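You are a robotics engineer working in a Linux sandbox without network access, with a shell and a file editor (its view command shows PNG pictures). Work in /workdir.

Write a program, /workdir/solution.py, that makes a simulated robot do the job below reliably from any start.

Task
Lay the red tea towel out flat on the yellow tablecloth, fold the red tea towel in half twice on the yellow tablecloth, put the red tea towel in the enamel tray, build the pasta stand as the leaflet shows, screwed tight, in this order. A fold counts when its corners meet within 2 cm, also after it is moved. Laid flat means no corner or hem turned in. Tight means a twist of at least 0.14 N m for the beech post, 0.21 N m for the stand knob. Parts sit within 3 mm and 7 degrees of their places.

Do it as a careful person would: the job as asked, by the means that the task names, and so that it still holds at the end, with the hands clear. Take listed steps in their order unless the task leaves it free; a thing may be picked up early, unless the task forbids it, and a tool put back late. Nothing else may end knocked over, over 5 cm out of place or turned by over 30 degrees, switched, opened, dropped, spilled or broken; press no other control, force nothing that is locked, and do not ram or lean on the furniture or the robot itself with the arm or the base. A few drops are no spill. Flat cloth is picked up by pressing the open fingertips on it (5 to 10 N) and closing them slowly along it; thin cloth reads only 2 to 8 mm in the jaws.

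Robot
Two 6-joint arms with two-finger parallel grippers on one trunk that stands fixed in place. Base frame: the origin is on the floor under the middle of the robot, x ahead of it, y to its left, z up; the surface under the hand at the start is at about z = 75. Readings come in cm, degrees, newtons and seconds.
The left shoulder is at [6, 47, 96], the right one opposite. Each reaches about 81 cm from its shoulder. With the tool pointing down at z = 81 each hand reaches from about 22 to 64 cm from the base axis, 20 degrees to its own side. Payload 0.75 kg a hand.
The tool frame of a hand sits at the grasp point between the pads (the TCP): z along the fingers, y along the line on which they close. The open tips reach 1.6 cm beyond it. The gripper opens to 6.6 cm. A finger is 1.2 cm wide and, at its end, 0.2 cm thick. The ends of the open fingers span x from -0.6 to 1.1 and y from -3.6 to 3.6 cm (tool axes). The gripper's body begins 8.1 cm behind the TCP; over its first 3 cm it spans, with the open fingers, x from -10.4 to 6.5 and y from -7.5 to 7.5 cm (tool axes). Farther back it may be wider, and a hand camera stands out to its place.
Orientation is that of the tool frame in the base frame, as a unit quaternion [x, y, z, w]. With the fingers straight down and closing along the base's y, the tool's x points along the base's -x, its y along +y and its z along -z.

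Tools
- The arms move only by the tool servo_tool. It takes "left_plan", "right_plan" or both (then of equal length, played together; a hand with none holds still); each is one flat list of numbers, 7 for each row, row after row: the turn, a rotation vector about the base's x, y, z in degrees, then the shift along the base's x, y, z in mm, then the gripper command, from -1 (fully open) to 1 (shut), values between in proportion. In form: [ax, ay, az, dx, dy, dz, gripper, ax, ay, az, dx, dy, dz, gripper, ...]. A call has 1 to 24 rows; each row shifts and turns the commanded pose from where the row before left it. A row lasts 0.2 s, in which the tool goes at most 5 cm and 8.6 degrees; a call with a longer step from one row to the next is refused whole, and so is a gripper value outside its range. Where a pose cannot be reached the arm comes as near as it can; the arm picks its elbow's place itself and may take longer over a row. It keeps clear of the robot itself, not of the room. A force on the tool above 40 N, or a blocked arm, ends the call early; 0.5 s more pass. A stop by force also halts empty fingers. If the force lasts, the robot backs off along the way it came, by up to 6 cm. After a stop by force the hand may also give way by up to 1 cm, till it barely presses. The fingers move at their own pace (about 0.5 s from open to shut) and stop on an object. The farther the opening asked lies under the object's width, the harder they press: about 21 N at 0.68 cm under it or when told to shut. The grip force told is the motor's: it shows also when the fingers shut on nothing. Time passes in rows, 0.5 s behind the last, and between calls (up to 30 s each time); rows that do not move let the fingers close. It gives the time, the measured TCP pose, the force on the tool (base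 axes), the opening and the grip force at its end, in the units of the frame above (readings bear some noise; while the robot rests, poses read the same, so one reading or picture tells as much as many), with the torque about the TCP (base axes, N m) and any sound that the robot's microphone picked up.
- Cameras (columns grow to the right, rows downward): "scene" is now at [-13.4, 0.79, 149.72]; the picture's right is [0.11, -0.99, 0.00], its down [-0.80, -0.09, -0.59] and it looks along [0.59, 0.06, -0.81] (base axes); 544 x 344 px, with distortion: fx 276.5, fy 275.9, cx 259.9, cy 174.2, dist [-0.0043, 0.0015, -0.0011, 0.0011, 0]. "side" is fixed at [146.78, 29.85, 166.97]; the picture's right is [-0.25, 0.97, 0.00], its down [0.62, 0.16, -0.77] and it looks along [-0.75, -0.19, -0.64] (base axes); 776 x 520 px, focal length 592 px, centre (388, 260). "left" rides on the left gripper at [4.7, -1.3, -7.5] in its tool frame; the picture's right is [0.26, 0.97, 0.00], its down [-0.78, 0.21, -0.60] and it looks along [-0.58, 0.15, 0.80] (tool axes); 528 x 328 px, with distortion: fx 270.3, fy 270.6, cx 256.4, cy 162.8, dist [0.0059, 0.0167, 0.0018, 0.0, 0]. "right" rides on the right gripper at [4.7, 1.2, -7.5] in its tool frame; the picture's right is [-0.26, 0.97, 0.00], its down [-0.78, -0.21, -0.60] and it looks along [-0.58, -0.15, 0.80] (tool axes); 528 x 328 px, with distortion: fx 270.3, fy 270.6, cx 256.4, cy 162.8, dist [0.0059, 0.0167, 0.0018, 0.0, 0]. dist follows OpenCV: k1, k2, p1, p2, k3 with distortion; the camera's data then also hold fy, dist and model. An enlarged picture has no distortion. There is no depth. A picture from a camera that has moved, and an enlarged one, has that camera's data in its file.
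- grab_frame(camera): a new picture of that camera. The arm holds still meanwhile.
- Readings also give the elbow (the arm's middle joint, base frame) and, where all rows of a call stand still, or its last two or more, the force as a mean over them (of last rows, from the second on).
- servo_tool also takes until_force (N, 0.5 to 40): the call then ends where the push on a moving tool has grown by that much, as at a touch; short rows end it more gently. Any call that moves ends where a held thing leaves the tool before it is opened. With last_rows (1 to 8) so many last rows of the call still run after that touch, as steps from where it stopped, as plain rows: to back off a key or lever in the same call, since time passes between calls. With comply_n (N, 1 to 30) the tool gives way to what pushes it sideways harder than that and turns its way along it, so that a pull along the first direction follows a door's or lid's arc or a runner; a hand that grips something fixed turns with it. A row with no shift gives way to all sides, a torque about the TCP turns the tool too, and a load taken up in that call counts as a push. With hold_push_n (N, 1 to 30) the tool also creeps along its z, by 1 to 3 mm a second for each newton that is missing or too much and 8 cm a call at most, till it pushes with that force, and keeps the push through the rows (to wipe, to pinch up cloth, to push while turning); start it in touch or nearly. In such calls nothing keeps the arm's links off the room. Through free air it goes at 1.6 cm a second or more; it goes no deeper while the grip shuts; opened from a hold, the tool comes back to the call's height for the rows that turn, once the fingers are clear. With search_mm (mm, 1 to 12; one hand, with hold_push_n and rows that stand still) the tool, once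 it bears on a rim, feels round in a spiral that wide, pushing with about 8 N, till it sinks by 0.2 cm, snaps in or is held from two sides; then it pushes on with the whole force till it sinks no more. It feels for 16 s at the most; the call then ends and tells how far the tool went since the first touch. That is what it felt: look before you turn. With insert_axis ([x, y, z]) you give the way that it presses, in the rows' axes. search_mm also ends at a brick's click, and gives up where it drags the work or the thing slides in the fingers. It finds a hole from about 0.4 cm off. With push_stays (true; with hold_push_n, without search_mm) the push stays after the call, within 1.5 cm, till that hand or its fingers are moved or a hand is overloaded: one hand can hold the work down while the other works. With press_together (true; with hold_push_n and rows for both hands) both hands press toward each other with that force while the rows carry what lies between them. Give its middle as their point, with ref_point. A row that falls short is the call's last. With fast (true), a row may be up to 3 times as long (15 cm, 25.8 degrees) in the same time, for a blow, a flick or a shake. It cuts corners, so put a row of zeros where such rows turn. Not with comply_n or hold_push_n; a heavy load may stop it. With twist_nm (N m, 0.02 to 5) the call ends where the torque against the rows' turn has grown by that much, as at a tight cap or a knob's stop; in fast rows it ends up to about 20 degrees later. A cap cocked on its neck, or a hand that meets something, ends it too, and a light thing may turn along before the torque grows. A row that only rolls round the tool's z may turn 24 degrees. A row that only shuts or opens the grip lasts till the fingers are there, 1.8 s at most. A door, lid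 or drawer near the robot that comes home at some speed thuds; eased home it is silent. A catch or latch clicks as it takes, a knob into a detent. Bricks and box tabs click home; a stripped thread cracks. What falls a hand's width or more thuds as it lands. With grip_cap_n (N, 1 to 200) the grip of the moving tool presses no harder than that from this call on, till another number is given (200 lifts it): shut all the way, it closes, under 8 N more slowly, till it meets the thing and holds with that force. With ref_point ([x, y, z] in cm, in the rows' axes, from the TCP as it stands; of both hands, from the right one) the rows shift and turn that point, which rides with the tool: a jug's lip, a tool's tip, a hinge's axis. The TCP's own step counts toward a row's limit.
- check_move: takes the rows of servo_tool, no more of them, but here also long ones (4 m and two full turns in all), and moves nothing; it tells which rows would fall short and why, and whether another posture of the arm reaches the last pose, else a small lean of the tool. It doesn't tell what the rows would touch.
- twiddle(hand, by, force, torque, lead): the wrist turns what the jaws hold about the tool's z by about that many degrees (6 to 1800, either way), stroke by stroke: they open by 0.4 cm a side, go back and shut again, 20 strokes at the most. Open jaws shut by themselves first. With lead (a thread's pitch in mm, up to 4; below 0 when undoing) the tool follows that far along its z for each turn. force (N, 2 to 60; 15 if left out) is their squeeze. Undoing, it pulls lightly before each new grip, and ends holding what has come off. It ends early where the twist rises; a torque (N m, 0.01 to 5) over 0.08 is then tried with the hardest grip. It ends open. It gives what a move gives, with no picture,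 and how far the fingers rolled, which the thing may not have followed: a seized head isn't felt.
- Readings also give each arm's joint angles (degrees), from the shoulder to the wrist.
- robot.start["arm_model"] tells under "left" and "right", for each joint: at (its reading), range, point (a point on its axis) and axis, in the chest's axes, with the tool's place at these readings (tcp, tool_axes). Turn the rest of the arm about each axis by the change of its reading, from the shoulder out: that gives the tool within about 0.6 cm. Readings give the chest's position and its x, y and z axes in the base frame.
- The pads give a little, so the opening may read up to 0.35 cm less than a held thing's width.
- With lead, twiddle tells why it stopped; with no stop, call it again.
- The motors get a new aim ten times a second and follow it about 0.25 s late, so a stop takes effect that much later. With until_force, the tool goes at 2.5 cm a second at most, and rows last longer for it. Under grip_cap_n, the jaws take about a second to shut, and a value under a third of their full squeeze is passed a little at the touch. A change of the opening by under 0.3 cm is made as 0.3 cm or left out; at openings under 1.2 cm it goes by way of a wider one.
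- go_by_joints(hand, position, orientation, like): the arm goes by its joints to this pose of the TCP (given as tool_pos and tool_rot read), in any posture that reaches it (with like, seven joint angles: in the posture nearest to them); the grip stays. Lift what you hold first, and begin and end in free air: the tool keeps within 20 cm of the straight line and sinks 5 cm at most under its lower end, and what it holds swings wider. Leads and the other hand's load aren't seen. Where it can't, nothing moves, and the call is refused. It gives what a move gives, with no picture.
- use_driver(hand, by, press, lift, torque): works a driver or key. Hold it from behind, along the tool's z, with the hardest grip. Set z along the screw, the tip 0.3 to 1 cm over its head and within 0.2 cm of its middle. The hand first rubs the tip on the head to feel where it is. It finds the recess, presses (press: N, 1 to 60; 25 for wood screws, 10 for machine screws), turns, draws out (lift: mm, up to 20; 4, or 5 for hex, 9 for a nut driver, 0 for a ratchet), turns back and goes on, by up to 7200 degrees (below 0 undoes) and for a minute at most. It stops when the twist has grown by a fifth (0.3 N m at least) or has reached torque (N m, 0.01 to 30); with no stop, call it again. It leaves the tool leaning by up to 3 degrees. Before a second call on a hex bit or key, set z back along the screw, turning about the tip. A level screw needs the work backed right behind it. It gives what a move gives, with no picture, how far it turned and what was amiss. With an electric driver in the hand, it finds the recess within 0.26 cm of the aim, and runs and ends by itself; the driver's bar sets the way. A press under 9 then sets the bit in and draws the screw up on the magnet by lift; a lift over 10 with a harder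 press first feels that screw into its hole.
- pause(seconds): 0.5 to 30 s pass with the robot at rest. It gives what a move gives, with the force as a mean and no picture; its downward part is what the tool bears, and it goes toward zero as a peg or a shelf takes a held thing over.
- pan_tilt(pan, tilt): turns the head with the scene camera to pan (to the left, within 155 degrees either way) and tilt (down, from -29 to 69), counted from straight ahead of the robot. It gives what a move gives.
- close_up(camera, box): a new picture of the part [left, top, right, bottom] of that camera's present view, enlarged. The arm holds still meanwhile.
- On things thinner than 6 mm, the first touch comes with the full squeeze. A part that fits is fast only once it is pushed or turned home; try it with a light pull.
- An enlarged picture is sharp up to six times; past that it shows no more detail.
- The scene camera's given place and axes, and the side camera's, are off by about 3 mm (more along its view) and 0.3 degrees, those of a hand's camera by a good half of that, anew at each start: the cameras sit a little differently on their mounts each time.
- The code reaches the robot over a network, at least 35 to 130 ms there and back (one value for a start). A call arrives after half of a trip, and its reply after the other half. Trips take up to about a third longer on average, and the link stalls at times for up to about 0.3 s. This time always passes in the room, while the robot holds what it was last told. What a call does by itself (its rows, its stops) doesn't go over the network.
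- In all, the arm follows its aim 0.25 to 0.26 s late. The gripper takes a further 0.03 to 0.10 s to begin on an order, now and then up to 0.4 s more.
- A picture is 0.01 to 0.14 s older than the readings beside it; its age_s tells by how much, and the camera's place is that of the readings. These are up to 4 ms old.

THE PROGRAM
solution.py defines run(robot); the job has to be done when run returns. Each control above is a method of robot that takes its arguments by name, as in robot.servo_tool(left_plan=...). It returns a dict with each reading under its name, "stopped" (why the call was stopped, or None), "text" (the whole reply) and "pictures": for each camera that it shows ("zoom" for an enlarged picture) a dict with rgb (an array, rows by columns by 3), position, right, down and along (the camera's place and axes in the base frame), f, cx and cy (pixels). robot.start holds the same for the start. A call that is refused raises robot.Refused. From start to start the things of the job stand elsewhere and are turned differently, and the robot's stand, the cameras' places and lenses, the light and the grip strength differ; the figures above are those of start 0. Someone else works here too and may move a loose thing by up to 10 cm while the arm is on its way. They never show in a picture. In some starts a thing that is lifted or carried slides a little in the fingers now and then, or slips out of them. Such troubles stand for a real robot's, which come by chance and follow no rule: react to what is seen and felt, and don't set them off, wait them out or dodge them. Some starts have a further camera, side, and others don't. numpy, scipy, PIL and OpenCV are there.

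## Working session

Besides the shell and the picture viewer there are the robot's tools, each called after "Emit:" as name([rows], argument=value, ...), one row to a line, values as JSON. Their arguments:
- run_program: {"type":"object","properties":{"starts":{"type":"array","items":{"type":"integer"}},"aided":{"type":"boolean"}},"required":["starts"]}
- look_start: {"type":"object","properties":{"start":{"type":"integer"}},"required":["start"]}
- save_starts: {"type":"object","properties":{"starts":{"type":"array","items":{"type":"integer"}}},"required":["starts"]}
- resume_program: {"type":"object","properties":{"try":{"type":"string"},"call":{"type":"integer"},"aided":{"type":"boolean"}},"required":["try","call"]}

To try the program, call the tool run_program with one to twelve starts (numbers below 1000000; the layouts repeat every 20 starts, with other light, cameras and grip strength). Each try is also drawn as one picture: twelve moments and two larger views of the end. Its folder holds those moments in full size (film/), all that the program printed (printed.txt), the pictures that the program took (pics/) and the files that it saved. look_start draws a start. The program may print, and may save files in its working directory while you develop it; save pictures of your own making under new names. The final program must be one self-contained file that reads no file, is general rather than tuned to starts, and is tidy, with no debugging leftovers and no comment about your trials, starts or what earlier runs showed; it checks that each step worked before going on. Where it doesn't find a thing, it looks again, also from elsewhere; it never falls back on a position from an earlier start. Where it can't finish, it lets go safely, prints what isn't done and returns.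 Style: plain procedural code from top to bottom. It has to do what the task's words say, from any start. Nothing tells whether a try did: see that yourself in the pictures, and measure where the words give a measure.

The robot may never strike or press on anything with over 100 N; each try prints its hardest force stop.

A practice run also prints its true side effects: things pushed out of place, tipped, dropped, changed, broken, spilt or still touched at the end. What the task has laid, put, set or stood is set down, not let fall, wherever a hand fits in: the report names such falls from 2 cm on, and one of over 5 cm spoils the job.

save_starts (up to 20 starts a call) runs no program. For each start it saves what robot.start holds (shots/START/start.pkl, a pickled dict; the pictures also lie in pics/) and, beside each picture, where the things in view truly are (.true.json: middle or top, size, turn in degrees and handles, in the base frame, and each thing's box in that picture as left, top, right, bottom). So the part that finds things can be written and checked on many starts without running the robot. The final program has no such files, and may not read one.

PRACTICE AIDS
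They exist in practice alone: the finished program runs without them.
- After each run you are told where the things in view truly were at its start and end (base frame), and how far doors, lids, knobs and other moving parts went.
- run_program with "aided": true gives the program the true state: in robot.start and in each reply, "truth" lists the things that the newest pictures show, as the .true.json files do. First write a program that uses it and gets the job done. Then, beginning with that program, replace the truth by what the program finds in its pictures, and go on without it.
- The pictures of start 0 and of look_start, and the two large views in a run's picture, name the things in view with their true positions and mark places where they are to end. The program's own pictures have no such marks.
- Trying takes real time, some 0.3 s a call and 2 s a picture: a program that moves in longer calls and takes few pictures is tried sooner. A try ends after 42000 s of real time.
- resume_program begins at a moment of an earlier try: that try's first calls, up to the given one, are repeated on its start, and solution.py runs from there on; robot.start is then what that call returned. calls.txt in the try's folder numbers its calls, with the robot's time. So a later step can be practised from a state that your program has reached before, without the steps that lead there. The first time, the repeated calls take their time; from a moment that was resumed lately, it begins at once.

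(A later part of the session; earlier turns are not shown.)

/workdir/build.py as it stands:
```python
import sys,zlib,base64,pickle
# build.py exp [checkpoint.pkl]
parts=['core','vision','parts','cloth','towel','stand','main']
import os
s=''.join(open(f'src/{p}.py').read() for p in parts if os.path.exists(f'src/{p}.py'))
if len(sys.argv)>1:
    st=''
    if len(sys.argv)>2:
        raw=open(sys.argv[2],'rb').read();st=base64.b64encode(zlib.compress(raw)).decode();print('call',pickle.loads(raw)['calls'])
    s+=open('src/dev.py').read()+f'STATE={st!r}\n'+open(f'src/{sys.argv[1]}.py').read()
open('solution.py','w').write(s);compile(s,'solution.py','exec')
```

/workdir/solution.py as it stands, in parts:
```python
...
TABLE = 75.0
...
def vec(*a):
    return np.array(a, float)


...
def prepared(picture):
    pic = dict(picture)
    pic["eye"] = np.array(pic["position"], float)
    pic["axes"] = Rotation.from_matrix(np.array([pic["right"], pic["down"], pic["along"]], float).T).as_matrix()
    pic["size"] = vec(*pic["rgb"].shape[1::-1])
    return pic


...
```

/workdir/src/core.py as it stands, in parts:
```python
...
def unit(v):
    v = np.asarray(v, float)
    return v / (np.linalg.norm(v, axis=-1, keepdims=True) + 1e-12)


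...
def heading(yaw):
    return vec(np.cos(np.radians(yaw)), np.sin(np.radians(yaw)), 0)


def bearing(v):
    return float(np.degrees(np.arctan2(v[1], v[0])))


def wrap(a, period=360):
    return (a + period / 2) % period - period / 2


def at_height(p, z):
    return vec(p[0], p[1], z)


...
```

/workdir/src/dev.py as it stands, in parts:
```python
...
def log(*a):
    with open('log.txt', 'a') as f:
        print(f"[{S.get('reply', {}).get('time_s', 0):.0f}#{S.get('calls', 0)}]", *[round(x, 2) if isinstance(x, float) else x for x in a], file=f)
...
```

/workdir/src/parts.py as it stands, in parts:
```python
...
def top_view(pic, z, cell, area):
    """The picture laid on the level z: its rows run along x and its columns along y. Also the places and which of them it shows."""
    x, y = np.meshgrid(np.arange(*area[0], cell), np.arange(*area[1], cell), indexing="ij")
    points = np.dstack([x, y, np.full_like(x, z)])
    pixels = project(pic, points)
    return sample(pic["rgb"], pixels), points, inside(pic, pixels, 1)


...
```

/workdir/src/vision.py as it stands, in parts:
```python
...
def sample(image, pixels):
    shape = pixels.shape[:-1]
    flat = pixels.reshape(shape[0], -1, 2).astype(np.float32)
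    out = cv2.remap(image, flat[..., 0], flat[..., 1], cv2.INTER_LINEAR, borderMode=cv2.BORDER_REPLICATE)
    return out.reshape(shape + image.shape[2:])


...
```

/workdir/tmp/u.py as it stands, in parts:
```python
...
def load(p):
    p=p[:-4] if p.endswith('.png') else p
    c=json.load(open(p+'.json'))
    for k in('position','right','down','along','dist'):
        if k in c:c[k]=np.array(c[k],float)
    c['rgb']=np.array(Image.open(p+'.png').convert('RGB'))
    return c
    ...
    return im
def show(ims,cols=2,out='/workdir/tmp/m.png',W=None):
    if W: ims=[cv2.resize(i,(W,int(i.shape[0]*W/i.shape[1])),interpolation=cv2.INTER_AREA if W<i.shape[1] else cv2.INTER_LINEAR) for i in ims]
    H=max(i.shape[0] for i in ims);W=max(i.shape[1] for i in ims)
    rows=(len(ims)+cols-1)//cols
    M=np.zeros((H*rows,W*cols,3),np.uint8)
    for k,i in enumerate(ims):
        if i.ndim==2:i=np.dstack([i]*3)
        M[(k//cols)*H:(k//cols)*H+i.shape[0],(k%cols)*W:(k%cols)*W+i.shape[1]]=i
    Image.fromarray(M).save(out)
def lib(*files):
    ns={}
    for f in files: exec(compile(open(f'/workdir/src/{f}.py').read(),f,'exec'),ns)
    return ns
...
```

```bash
cd /workdir && cat > tmp/v.py <<'E'
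import sys;sys.path.insert(0,'/workdir/tmp')
from u import *
# v.py COLS W [pattern] [run]: kept pictures of the last run
run=sys.argv[4] if len(sys.argv)>4 else sorted(glob.glob('/workdir/runs/*'))[-1]
pats=(sys.argv[3] if len(sys.argv)>3 else '*').split(',')
fs=sorted({f for p in pats for f in glob.glob(f'{run}/pic_{p}.pkl')})
ims=[]
for f in fs:
    p=pickle.load(open(f,'rb'));W=int(sys.argv[2])
    im=p['rgb'] if isinstance(p,dict) else p
    im=cv2.resize(im,(W,int(im.shape[0]*W/im.shape[1])),interpolation=cv2.INTER_AREA if W<im.shape[1] else cv2.INTER_LINEAR)
    cv2.putText(im,os.path.basename(f)[4:-4],(3,14),0,.5,(0,0,255),1,cv2.LINE_AA);ims.append(im)
show(ims,int(sys.argv[1]))
E
cat $(ls -d runs/* | tail -1)/log.txt; python3 tmp/v.py 3 560
```

```text
[10#15] {'foot': array([50.53,  3.31, 75.9 ]), 'hub': array([34.94,  5.34, 75.9 ]), 'washer': array([ 49.54, -12.74,  76.7 ]), 'knob': array([ 49.56, -20.79,  75.9 ]), 'post': array([56.07, -5.74, 77.7 ]), 'rod 0': array([ 36.48, -13.71,  77.1 ]), 'rod 1': array([36.48, -9.9 , 77.1 ]), 'rod 2': array([ 36.46, -17.52,  77.1 ]), 'rod 3': array([36.49, -6.08, 77.1 ]), 'rod 4': array([ 36.42, -25.14,  77.1 ]), 'rod 5': array([ 36.42, -21.33,  77.1 ]), 'rod 6': array([36.55, -2.27, 77.1 ]), 'rod 7': array([ 36.34, -28.93,  77.1 ])}
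[52#29] left 7 [ 0.42  0.14  0.06 -1.9   0.98  2.37  0.63  0.06 -0.12  0.49 -0.5  -0.24 -0.12  0.01] 0.64
[110#50] right 7 [ 0.43 -0.46  0.02 -1.26 -1.    1.32  0.08  0.25  0.06 -0.13  0.29  0.15 -0.24  0.04] 0.68
[122#52] checkpoint cal
[122#53] start {'own_corners': [[29.7, 34.5, 75.1], [28.4, 21.3, 75.1], [63.8, 21.8, 75.1], [61.5, 36.3, 75.1]], 'lies_open': 0.51, 'top_z': 78.5}
[128#56] above [29.61 23.05 76.79] [ 0.8 -0.6  2. ]
[130#57] pressed [29.67 22.99 76.62] [-0.57  0.11 11.16] 
[134#58] shut [29.76 23.06 76.59] [0.94 0.43 9.6 ] 0.18 20.4
[134#58] time_s: 134.4
left_tool_pos: [29.24, 22.39, 76.85]
left_tool_rot: [0.385, 0.923, -0.017, 0.003]
left_contact_force: [0.4, 1.3, 9.6]
left_mean force: [0.94, 0.43, 9.6]
left_moment: [0.0, -0.06, 0.02]
left_opening: 0.18
left_grasp_force: 20.4
left_joint angles: [45.7, 21.7, 0.0, 124.1, 2.9, 33.2, -2.2]
left_elbow: [17.62, 35.1, 121.69]
right_tool_pos: [30.56, -54.79, 105.36]
right_tool_rot: [0.118, 0.993, 0.012, -0.007]
right_contact_force: [5.1, -2.1, 2.0]
right_mean force: [5.05, -1.2, 1.69]
right_moment: [-0.04, -0.18, 0.0]
right_opening: 6.59
right_grasp_force: 0.1
right_joint angles: [-18.6, -18.5, 0.0, 110.4, 1.2, 89.1, -5.0]
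right_elbow: [2.3, -45.81, 126.28]
left joints allow a turn about the tool's z of: [170.0, -170.0]
chest position: [-0.01, 0.0, 96.02]
chest axes: [[1.0, 0.0, 0.0001], [0.0, 1.0, 0.0], [-0.0001, 0.0, 1.0]]
head pan, tilt: [7.9, 50.1]
[136#60] [29.41 23.37 79.02] 0.14
[136#62] lifted {'own_corners': [[29.7, 34.5, 75.1], [29.6, 22.6, 77.4], [63.8, 21.8, 75.1], [61.5, 36.3, 75.1]], 'lies_open': 0.53, 'top_z': 79.1}
[139#64] moved {'own_corners': [[28.2, 33.7, 75.1], [28.1, 12.8, 76.0], [62.6, 22.1, 75.1], [62.2, 35.3, 75.1]], 'lies_open': 0.68, 'top_z': 78.3}
[148#70] a {'own_corners': [[28.2, 33.7, 75.1], [27.5, 11.9, 75.1], [62.6, 22.1, 75.1], [62.2, 35.3, 75.1]], 'lies_open': 0.68, 'top_z': 78.4}
[154#73] above [59.97 21.36 77.27] [ 2.7 -1.6  2.1]
[157#74] pressed [60.12 21.29 77.05] [-4.06  2.36  8.21] 
[160#75] shut [60.21 21.24 77.05] [-2.26  2.09  8.79] 0.22 17.9
[162#76] [60.02 21.31 77.35] 0.18
[174#83] b {'own_corners': [[31.4, 36.1, 75.1], [28.0, 11.8, 75.1], [63.7, 13.1, 75.1], [67.3, 26.5, 75.1]], 'lies_open': 0.76, 'top_z': 77.1}
[180#86] above [59.87 33.91 77.21] [2.  0.1 1.6]
[182#87] pressed [59.88 33.93 76.72] [-2.85  0.99  8.06] 
[186#88] shut [59.93 33.98 76.73] [-5.07  2.8   9.1 ] 0.0 16.0
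[188#89] [59.35 34.14 76.82] 0.0
[198#96] c {'own_corners': [[31.4, 36.1, 75.1], [28.0, 11.8, 75.1], [63.7, 13.1, 75.1], [67.3, 26.5, 75.1]], 'lies_open': 0.76, 'top_z': 77.1}
```

View /workdir/tmp/m.png

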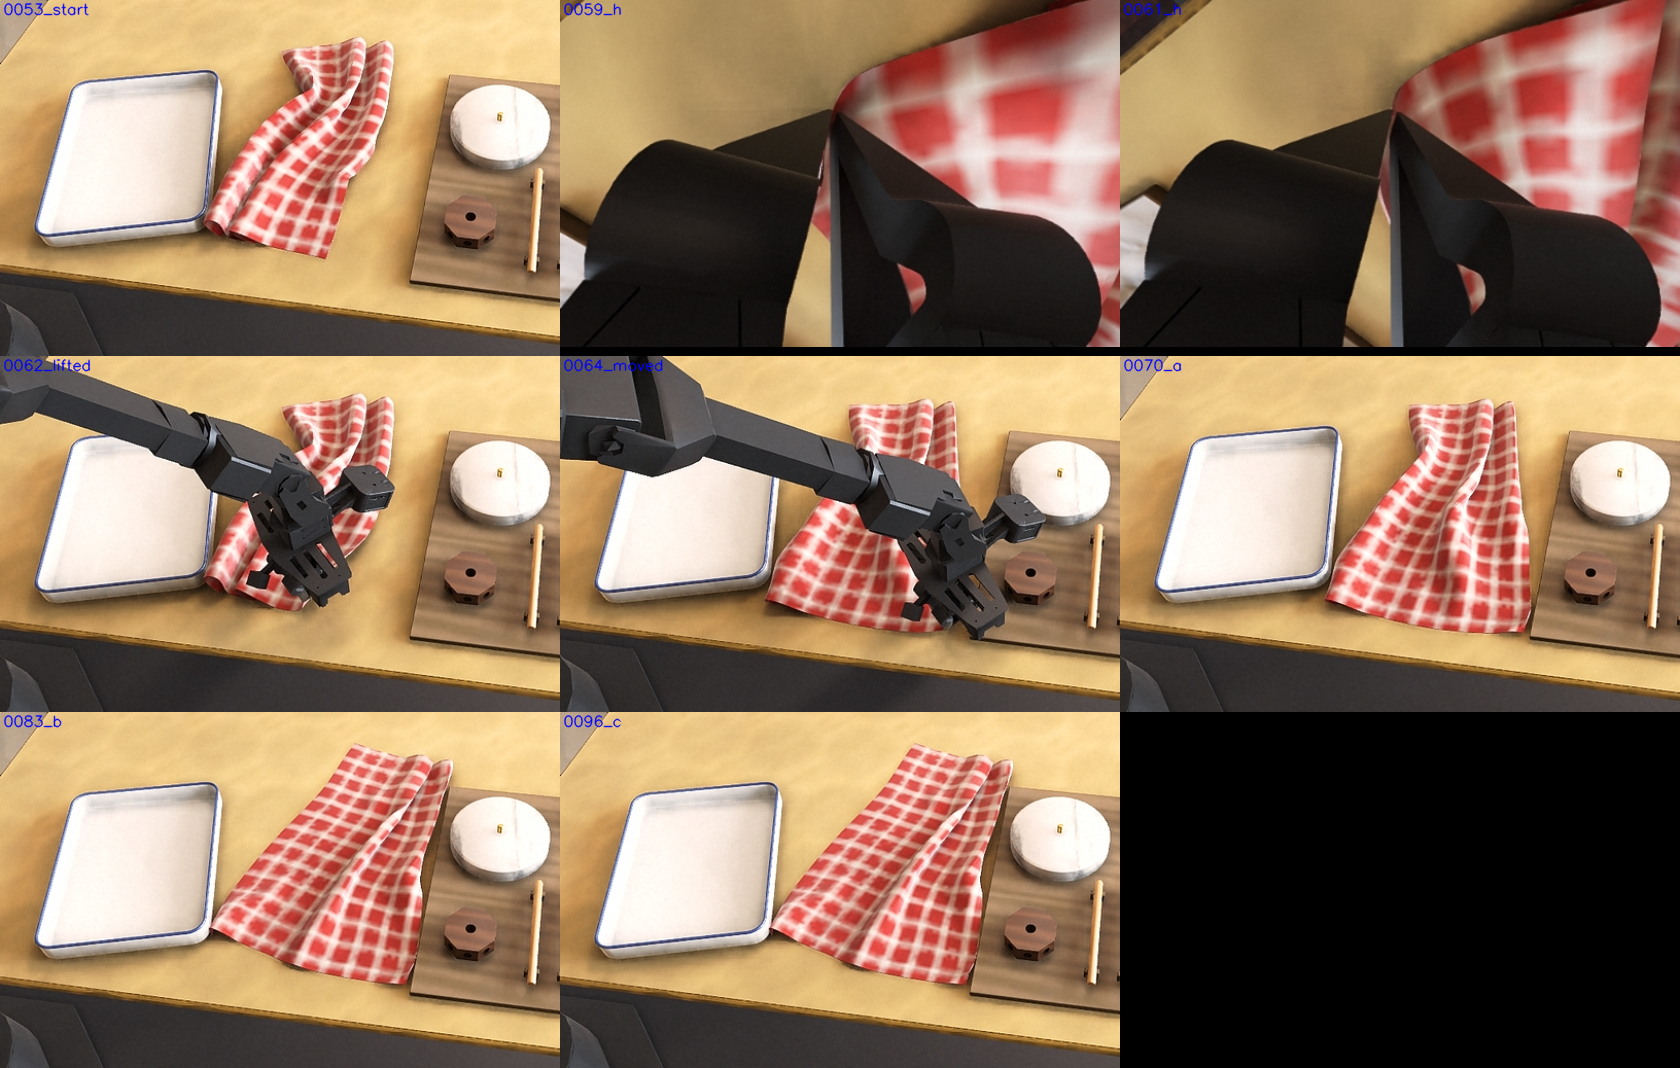

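```bash
cd /workdir && python3 -c "import mujoco" 2>&1 | tail -1
cat > src/cloth.py <<'E'


# ---------------------------------------------------------------- seeing the towel

AREA, CELL = ((16, 80), (-2, 70)), 0.2


def disc(radius):
    n = 2 * int(round(radius / CELL)) + 1
    return cv2.getStructuringElement(cv2.MORPH_ELLIPSE, (n, n))


def cells(points):
    """Rows and columns in a map of the area."""
    return (np.asarray(points)[..., :2] - vec(AREA[0][0], AREA[1][0])) / CELL


def places(cells, z=TABLE):
    xy = np.asarray(cells) * CELL + vec(AREA[0][0], AREA[1][0])
    return np.concatenate([xy, np.full_like(xy[..., :1], z)], -1)


def largest(mask):
    """The outline of the largest patch of a map, as rows and columns."""
    outlines = cv2.findContours(mask.astype(np.uint8), cv2.RETR_EXTERNAL, cv2.CHAIN_APPROX_NONE)[0]
    return max(outlines, key=cv2.contourArea)[:, 0, ::-1] if outlines else np.zeros((0, 2), int)


def filled(outline, like):
    return cv2.fillPoly(np.zeros(like.shape[:2], np.uint8), [np.round(outline[:, ::-1]).astype(np.int32)], 1) > 0


def table_map(pic, z=TABLE + 0.2):
    """Maps of where the picture shows the towel, the bare tablecloth and the tray's blue rim."""
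    rgb, _, shown = top_view(pic, z, CELL, AREA)
    r, g, b = cv2.GaussianBlur(rgb.astype(np.float32) + 4, (0, 0), 0.7).transpose(2, 0, 1)
    yellow = shown & (g > 0.7 * r) & (b < 0.85 * g) & (r > 110)
    usual = np.median((b / g)[yellow]) if yellow.any() else 0.6
    red = shown & (g < 0.62 * r) & (b > 0.72 * g) & (r > 60)
    checks = largest(cv2.morphologyEx(red.astype(np.uint8), cv2.MORPH_CLOSE, disc(1.3)))
    towel = np.zeros_like(red)
    if len(checks) > 40:
        core = filled(checks, red)
        near = cv2.dilate(core.astype(np.uint8), disc(0.7)) > 0
        pale = (b / g > (usual + 0.92) / 2) & (r > 0.7 * np.median(r[core])) & (b < 1.02 * r)
        towel = filled(largest(cv2.morphologyEx((core | near & pale).astype(np.uint8), cv2.MORPH_OPEN, disc(0.2))), red)
    bare = yellow & (b / g < usual + 0.15) & (r > 0.62 * np.median(r[yellow]))
    return dict(towel=towel, bare=bare, blue=shown & (b > 1.12 * r) & (b > 1.05 * g) & (b > 70), rgb=rgb)


def four_corners(outline):
    """The four points of an outline that span the most of it, counter-clockwise from above."""
    hull = outline[ConvexHull(outline).vertices].astype(float)
    gap = hull[None] - hull[:, None]
    side = gap[:, :, None, 0] * gap[:, None, :, 1] - gap[:, :, None, 1] * gap[:, None, :, 0]
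    a, c = np.unravel_index(np.argmax(side.max(2) - side.min(2)), side.shape[:2])
    return hull[[a, side[a, c].argmin(), c, side[a, c].argmax()]]
E
cat > tmp/t10.py <<'E'
import sys,time;sys.path.insert(0,'tmp')
from u import *
ns=lib('core','vision','parts','cloth');globals().update(ns)
np.set_printoptions(precision=2,suppress=True,linewidth=200)
def draw(m,s=1.3):
    im=m['rgb'].copy()
    im[~m['bare']&~m['towel']]//=2
    im[m['blue']]=(0,0,255)
    o=largest(m['towel'])
    if len(o):
        im[o[:,0],o[:,1]]=(0,255,0)
        for c in four_corners(o): cv2.circle(im,(int(c[1]),int(c[0])),4,(0,0,0),1)
    return cv2.resize(im[::-1,::-1],None,fx=s,fy=s)
if __name__=='__main__':
    pics=[prepared(load(sorted(glob.glob(f'runs/009_start{s}/pics/*zoom.png'))[1])) for s in (2,3,6,7,9)]
    pics+=[pickle.load(open(f,'rb')) for f in sorted(glob.glob('runs/011_start0/pic_*_[sab]*.pkl'))]
    ims=[]
    for pic in pics:
        m=table_map(pic);ims.append(draw(m));print(places(four_corners(largest(m['towel'])))[:,:2].ravel(),m['towel'].sum()*CELL**2)
    show(ims,4)
    for s in range(10):
        T=json.load(open(f'shots/{s}/pics/000_scene.true.json'))['things'];print(s,T[2],T[0]['lies_open'])
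E
python3 tmp/t10.py
```

```text
[54.  30.4 23.8 30.6 22.  17.  56.8 17.4] 434.4400000000001
[60.6 34.4 30.2 36.8 28.  20.8 63.2 19. ] 509.7200000000001
[60.8 31.4 30.4 29.6 30.4 13.4 66.  16.4] 516.4800000000001
[55.6 34.  25.8 31.4 24.6 17.6 59.8 18.6] 485.2800000000001
[53.2 36.2 24.  33.  22.8 18.6 58.  21. ] 484.1600000000001
[62.  36.2 31.4 37.4 29.2 21.6 64.6 20.6] 523.2800000000001
[62.2 35.4 29.  36.2 28.  12.2 64.2 20. ] 689.1600000000001
[64.6 11.4 67.  27.  32.2 37.4 28.6 12. ] 751.5200000000001
0 {'name': 'towel tray', 'top': [39.6, 48.6, 75.4], 'size': [18.9, 24.4], 'yaw': -75.0} 0.51
1 {'name': 'towel tray', 'top': [38.9, 52.2, 75.4], 'size': [18.9, 24.4], 'yaw': -88.0} 0.52
2 {'name': 'towel tray', 'top': [41.1, 51.1, 75.4], 'size': [18.9, 24.4], 'yaw': -90.0} 0.48
3 {'name': 'towel tray', 'top': [41.3, 52.3, 75.4], 'size': [18.9, 24.4], 'yaw': -93.0} 0.51
4 {'name': 'towel tray', 'top': [40.9, 46.1, 75.4], 'size': [18.9, 24.4], 'yaw': -87.0} 0.52
5 {'name': 'towel tray', 'top': [40.6, 48.4, 75.4], 'size': [18.9, 24.4], 'yaw': -86.0} 0.48
6 {'name': 'towel tray', 'top': [41.5, 43.1, 75.4], 'size': [18.9, 24.4], 'yaw': -89.0} 0.51
7 {'name': 'towel tray', 'top': [40.8, 50.9, 75.4], 'size': [18.9, 24.4], 'yaw': -93.0} 0.49
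8 {'name': 'towel tray', 'top': [39.6, 52.8, 75.4], 'size': [18.9, 24.4], 'yaw': -81.0} 0.52
9 {'name': 'towel tray', 'top': [38.7, 49.9, 75.4], 'size': [18.9, 24.4], 'yaw': -98.0} 0.49
```

View /workdir/tmp/m.png

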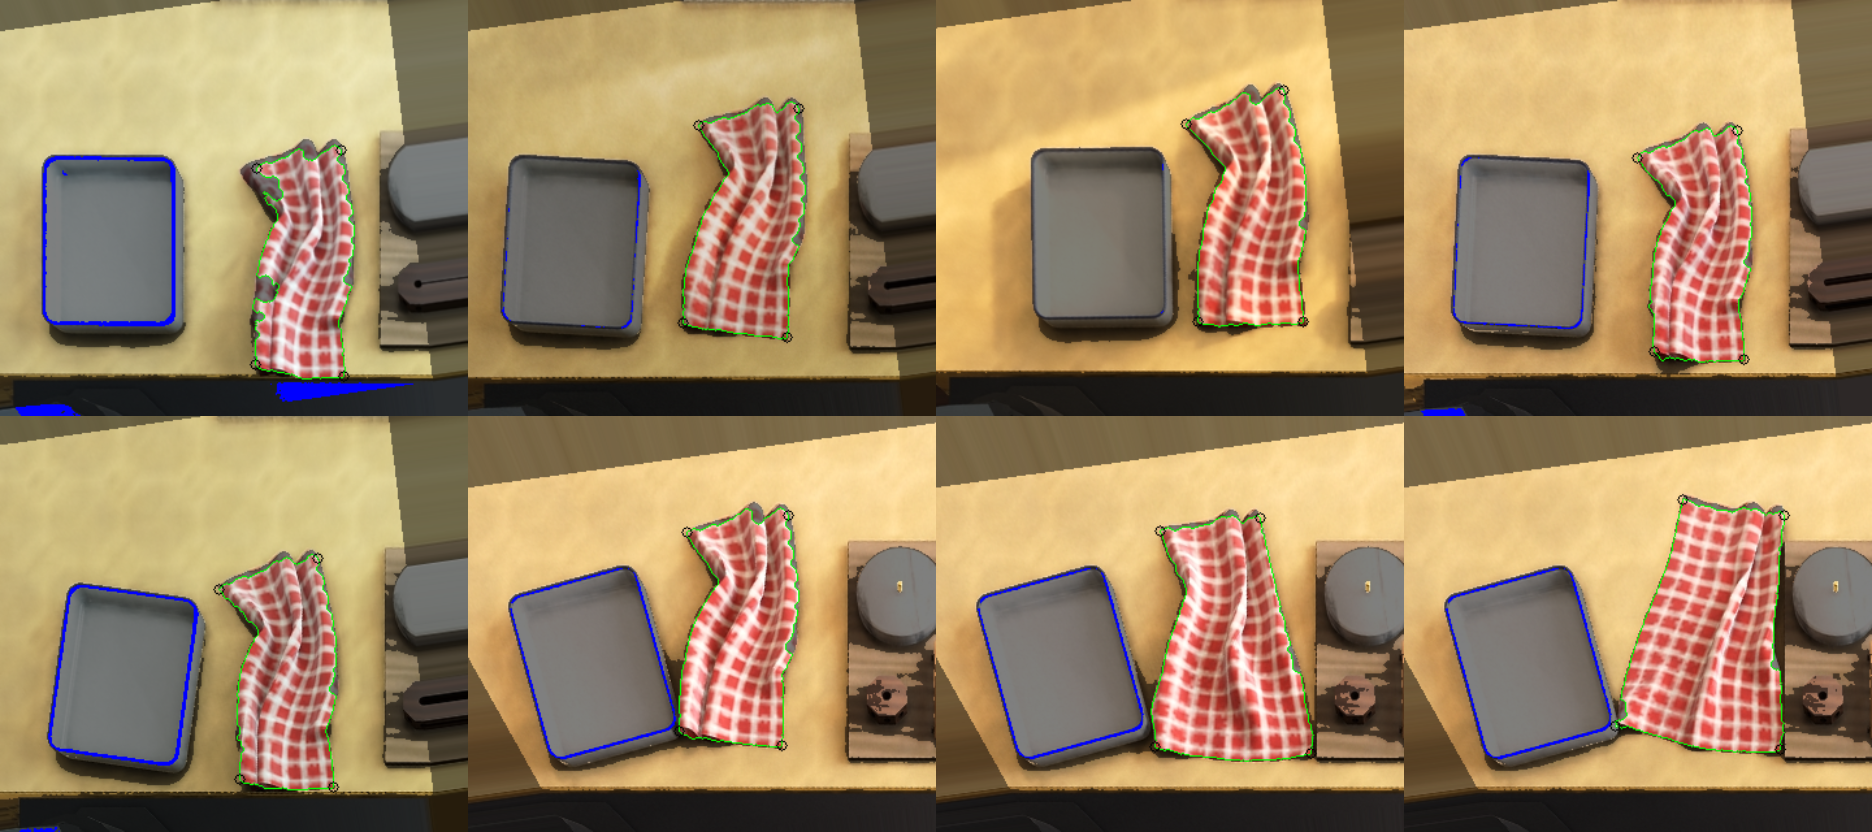

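```bash
cd /workdir && python3 - <<'E'
s=open('src/cloth.py').read()
old=s[s.index('def table_map'):s.index('def four_corners')]
new='''def tints(rgb, shown):
    """How much redder, bluer and lighter than the tablecloth each place is."""
    r, g, b = np.log(cv2.GaussianBlur(rgb.astype(np.float32) + 6, (0, 0), 0.7)).transpose(2, 0, 1)
    yellow = shown & (r - g < 0.35) & (g - b > 0.2) & (r > 4.7)
    return [c - np.median(c[yellow if yellow.any() else shown]) for c in (r - g, b - g, r)]


def table_map(pic, z=TABLE + 0.2):
    """Maps of where the picture shows the towel and the bare tablecloth."""
    rgb, _, shown = top_view(pic, z, CELL, AREA)
    redder, bluer, lighter = tints(rgb, shown)
    red = shown & (redder > 0.3) & (bluer > 0.12) & (lighter > -1.1)
    checks = largest(cv2.morphologyEx(red.astype(np.uint8), cv2.MORPH_CLOSE, disc(1.3)))
    towel = np.zeros_like(red)
    if len(checks) > 40:
        core = filled(checks, red)
        near = cv2.dilate(core.astype(np.uint8), disc(0.7)) > 0
        pale = (bluer + 0.5 * redder > 0.2) & (lighter > -0.3) & (redder > -0.02)
        towel = filled(largest(cv2.morphologyEx((core | near & pale).astype(np.uint8), cv2.MORPH_OPEN, disc(0.2))), red)
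    bare = shown & (abs(redder) < 0.2) & (bluer < 0.13 + 0.25 * np.minimum(lighter, 0))
    return dict(towel=towel, bare=bare, shown=shown, rgb=rgb, tints=(redder, bluer, lighter))


'''
open('src/cloth.py','w').write(s.replace(old,new))
E
sed -i "/m\['blue'\]/d; /for s in range(10)/,\$d" tmp/t10.py; cat >> tmp/t10.py <<'E'
    ims=[]
    for pic in [pics[k] for k in (0,2,4,7)]:
        m=table_map(pic);ims.append(draw(m,1.2))
        ims+=[cv2.resize(cv2.applyColorMap(np.clip(128+t*200,0,255).astype(np.uint8),cv2.COLORMAP_JET)[::-1,::-1,::-1],None,fx=1.2,fy=1.2) for t in m['tints']]
    show(ims,4)
E
python3 tmp/t10.py
```

```text
[22.2 16.8 57.2 17.4 53.6 32.8 23.4 30.4] 471.2800000000001
[30.2 36.8 27.8 20.8 63.4 19.  60.6 34.4] 511.8400000000001
[61.  31.4 30.4 29.6 30.2 13.2 65.8 16.6] 516.2
[55.6 34.  26.  31.4 24.6 17.4 59.2 18.4] 480.4400000000001
[53.4 36.2 23.6 32.6 22.8 18.4 57.6 20.8] 488.6800000000001
[62.  36.2 31.4 37.4 29.  21.6 64.4 20.6] 514.7600000000001
[62.2 35.4 29.  36.2 28.  12.2 64.4 20.2] 683.9600000000002
[64.4 11.6 67.  27.  32.8 37.  28.6 12. ] 749.4400000000002
```

View /workdir/tmp/m.png

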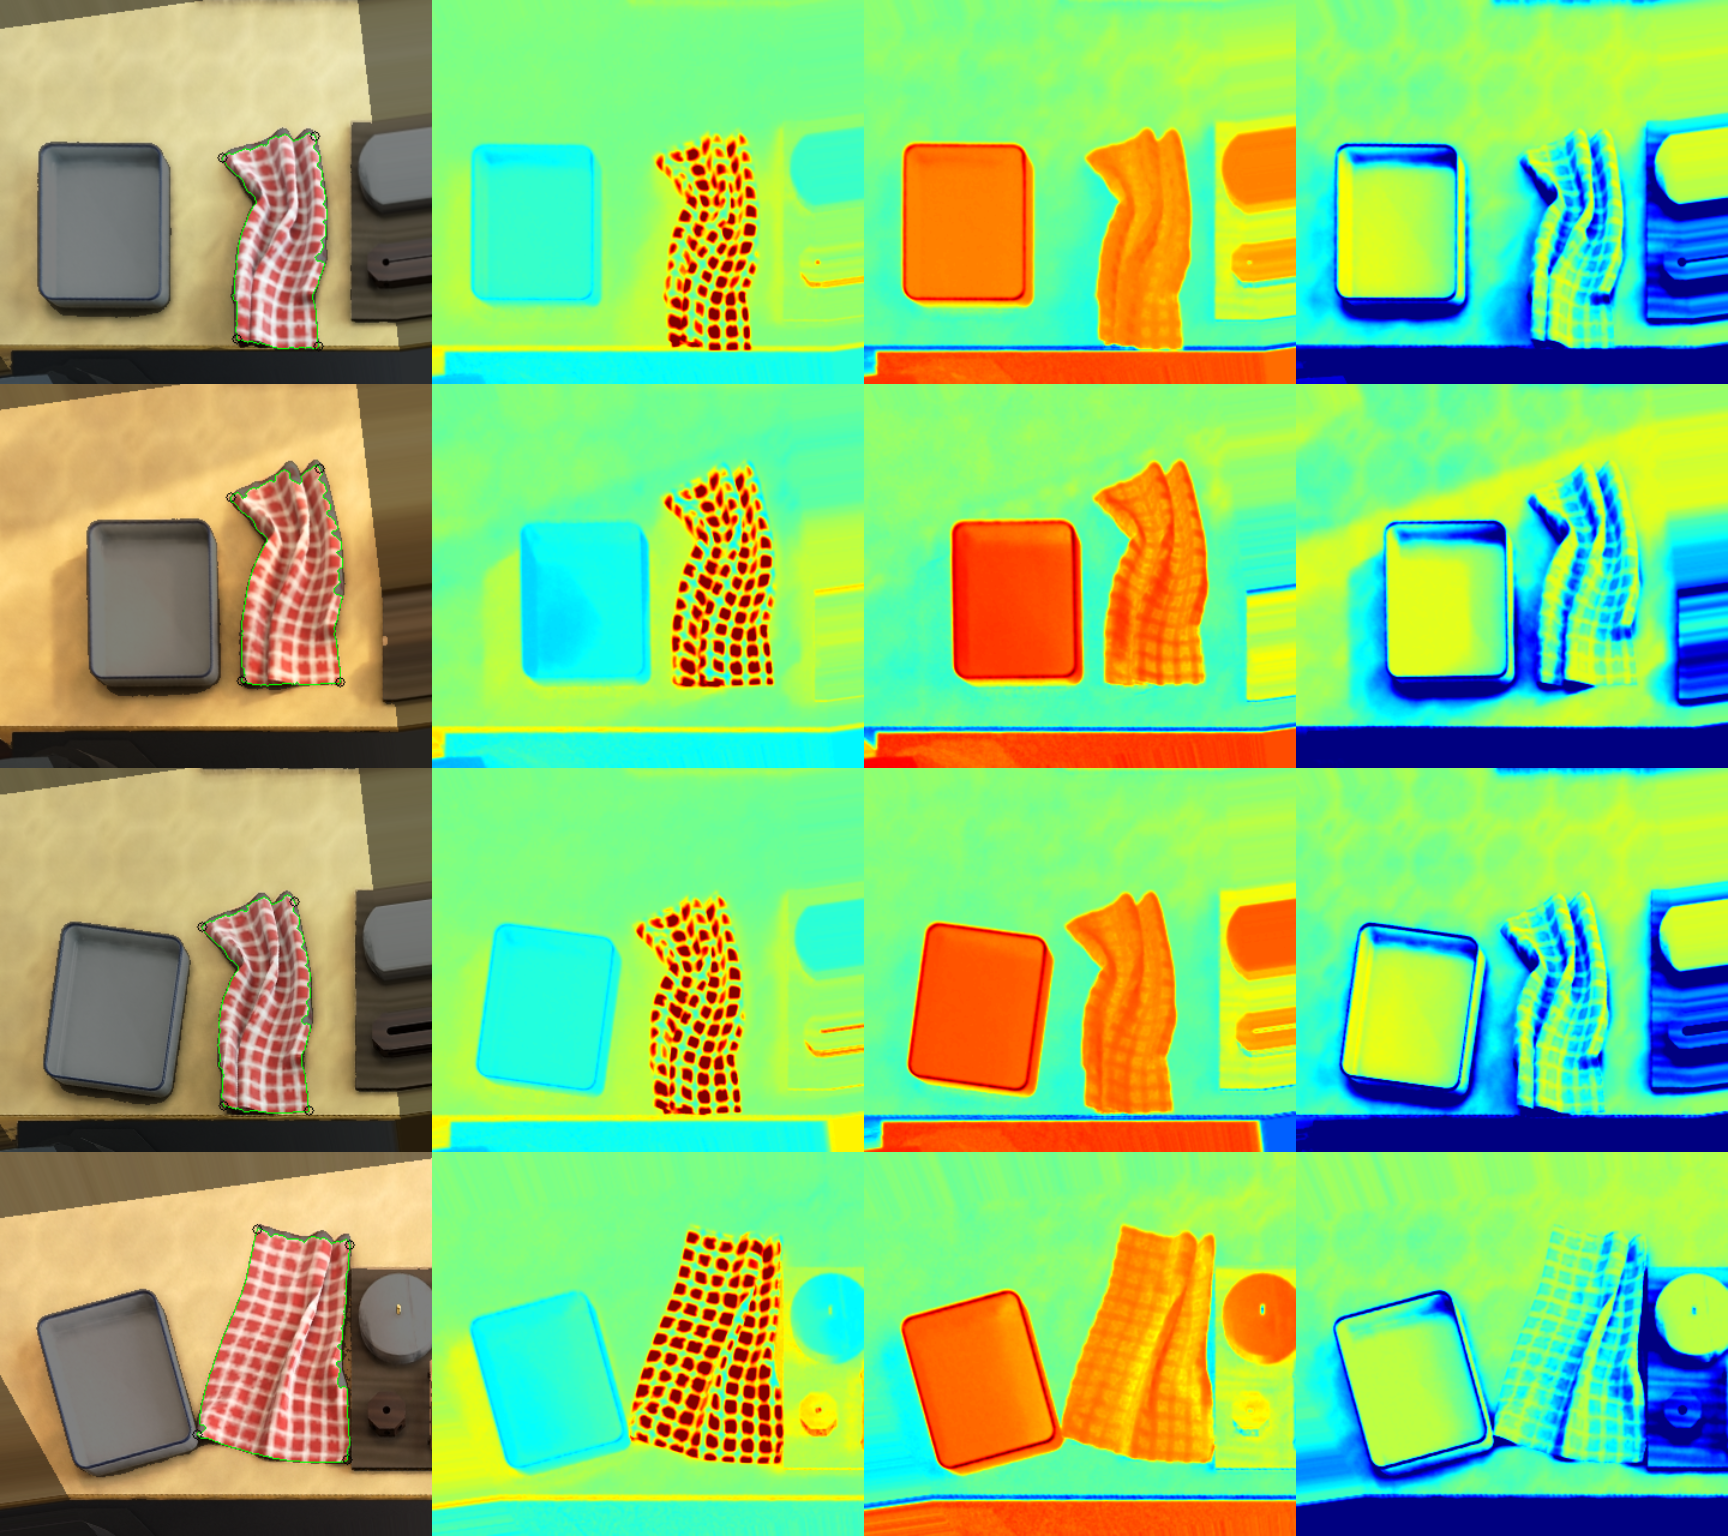

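```bash
cd /workdir && python3 - <<'E'
s=open('src/cloth.py').read()
s=s.replace('''disc(0.7)) > 0
        pale = (bluer + 0.5 * redder > 0.2) & (lighter > -0.3) & (redder > -0.02)
''','''disc(1.0)) > 0
        usual = np.median(bluer[core])
        pale = (bluer > 0.55 * usual) & (bluer < usual + 0.09) & (lighter > -0.33)
''')
s+='''

def tray_in(pic):
    """The middle of the tray and the way its length points, from its blue rim; or None."""
    m = table_map(pic, TABLE + RIM)
    redder, bluer, lighter = m["tints"]
    white = (m["shown"] & (bluer > 0.2) & (redder < 0.02) & (lighter > -0.45) & ~m["towel"]).astype(np.uint8)
    outline = largest(cv2.morphologyEx(white, cv2.MORPH_OPEN, disc(1.5)))
    if len(outline) < 200:
        return None
    dish = filled(outline[ConvexHull(outline).vertices], white)
    blue = np.clip(bluer - redder - np.median((bluer - redder)[dish]), 0, 0.2)
    box = cv2.boxPoints(cv2.minAreaRect(outline.astype(np.float32)))
    way = bearing(max(box[1] - box[0], box[2] - box[1], key=norm))
    best = at_height(places(box.mean(0)), TABLE), wrap(way, 180)
    for step in (0.5, 0.15):
        line = np.arange(-6, 7) * step
        tries = [(best[0] + vec(x, y, 0), best[1] + 2 * a) for x in line for y in line for a in line[::2]]
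        scores = sample(cv2.GaussianBlur(blue, (0, 0), 0.8 * step / CELL), cells([border(*t, TRAY, 2) for t in tries])[..., ::-1]).mean(1)
        best = tries[np.argmax(scores)]
    return best if scores.max() > 0.03 else None


def rectangle(middle, yaw, size):
    """Corners counter-clockwise from the near right one."""
    return middle + np.array([a * size[0] * heading(yaw) + b * size[1] * heading(yaw + 90) for a, b in ((-1, -1), (1, -1), (1, 1), (-1, 1))]) / 2


def border(middle, yaw, size, gap=0.0):
    """Points along the sides of a rectangle, but not within gap of its corners."""
    corners = rectangle(middle, yaw, size)
    ends = [(a + gap * unit(b - a), b - gap * unit(b - a)) for a, b in zip(corners, np.roll(corners, -1, 0))]
    return np.vstack([np.linspace(a, b, 14) for a, b in ends])
'''
s=s.replace('AREA, CELL = ((16, 80), (-2, 70)), 0.2\n','AREA, CELL = ((16, 80), (-2, 70)), 0.2\nTOWEL = (38.0, 26.0)\nTRAY, RIM = (25.2, 19.7), 3.0\n')
open('src/cloth.py','w').write(s)
E
cat > tmp/t11.py <<'E'
from t10 import *
off={2:(-.4,.35),3:(-.57,.12),6:(.37,0),7:(-.04,-.6),9:(-.48,-.43)}
ims=[]
for s in (2,3,6,7,9):
    pic=prepared(load(sorted(glob.glob(f'runs/009_start{s}/pics/*zoom.png'))[1]))
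    T=json.load(open(f'shots/{s}/pics/000_scene.true.json'))['things']
    t=time.time();c,a=tray_in(pic);m=table_map(pic,78)
    redder,bluer,_=m['tints'];bl=cv2.dilate(filled(cells(rectangle(c,a,TRAY)),bluer).astype(np.uint8),disc(1))>0
    b=(bluer-redder);w=np.argwhere(bl&(b>np.median(b[bl])+.13));r=cv2.minAreaRect(w.astype(np.float32))
    print(s,c[:2]-T[2]['top'][:2]-vec(*off[s]),a-T[2]['yaw']-90,np.array(r[1])*CELL,places(r[0])[:2]-T[2]['top'][:2]-vec(*off[s]),time.time()-t)
    m=table_map(pic);print(places(four_corners(largest(m['towel'])))[:,:2]-vec(*off[s]),T[0]['own_corners']) if s==2 else 0
    ims.append(draw(m))
ims+=[draw(table_map(pickle.load(open(f,'rb')))) for f in sorted(glob.glob('runs/011_start0/pic_*_[sab]*.pkl'))]
show(ims,4,W=380)
E
python3 tmp/t11.py
```

```text
2 [ 0.3  -0.05] 0.20000000000000284 [19.4 25. ] [ 0.   -0.35] 0.6836986541748047
[[22.4  16.65]
 [57.4  16.85]
 [54.2  32.45]
 [23.8  30.05]] [[22.1, 29.7, 75.1], [22.0, 16.5, 75.1], [56.8, 18.7, 75.1], [54.0, 33.0, 75.1]]
3 [ 0.24 -0.77] -0.36644887924194336 [19.46 23.9 ] [-0.6  -0.45] 0.6633040904998779
6 [ 0.13 -0.15] -1.0 [24.2 19.8] [-0.37  0.  ] 0.7256002426147461
7 [ 0.03 -0.82] 0.1872083663940458 [19.42 24.78] [-0.29 -0.41] 0.7218008041381836
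9 [ 0.22 -0.12] 0.14668893814086914 [19.49 24.89] [-0.19 -0.39] 0.6666362285614014
```

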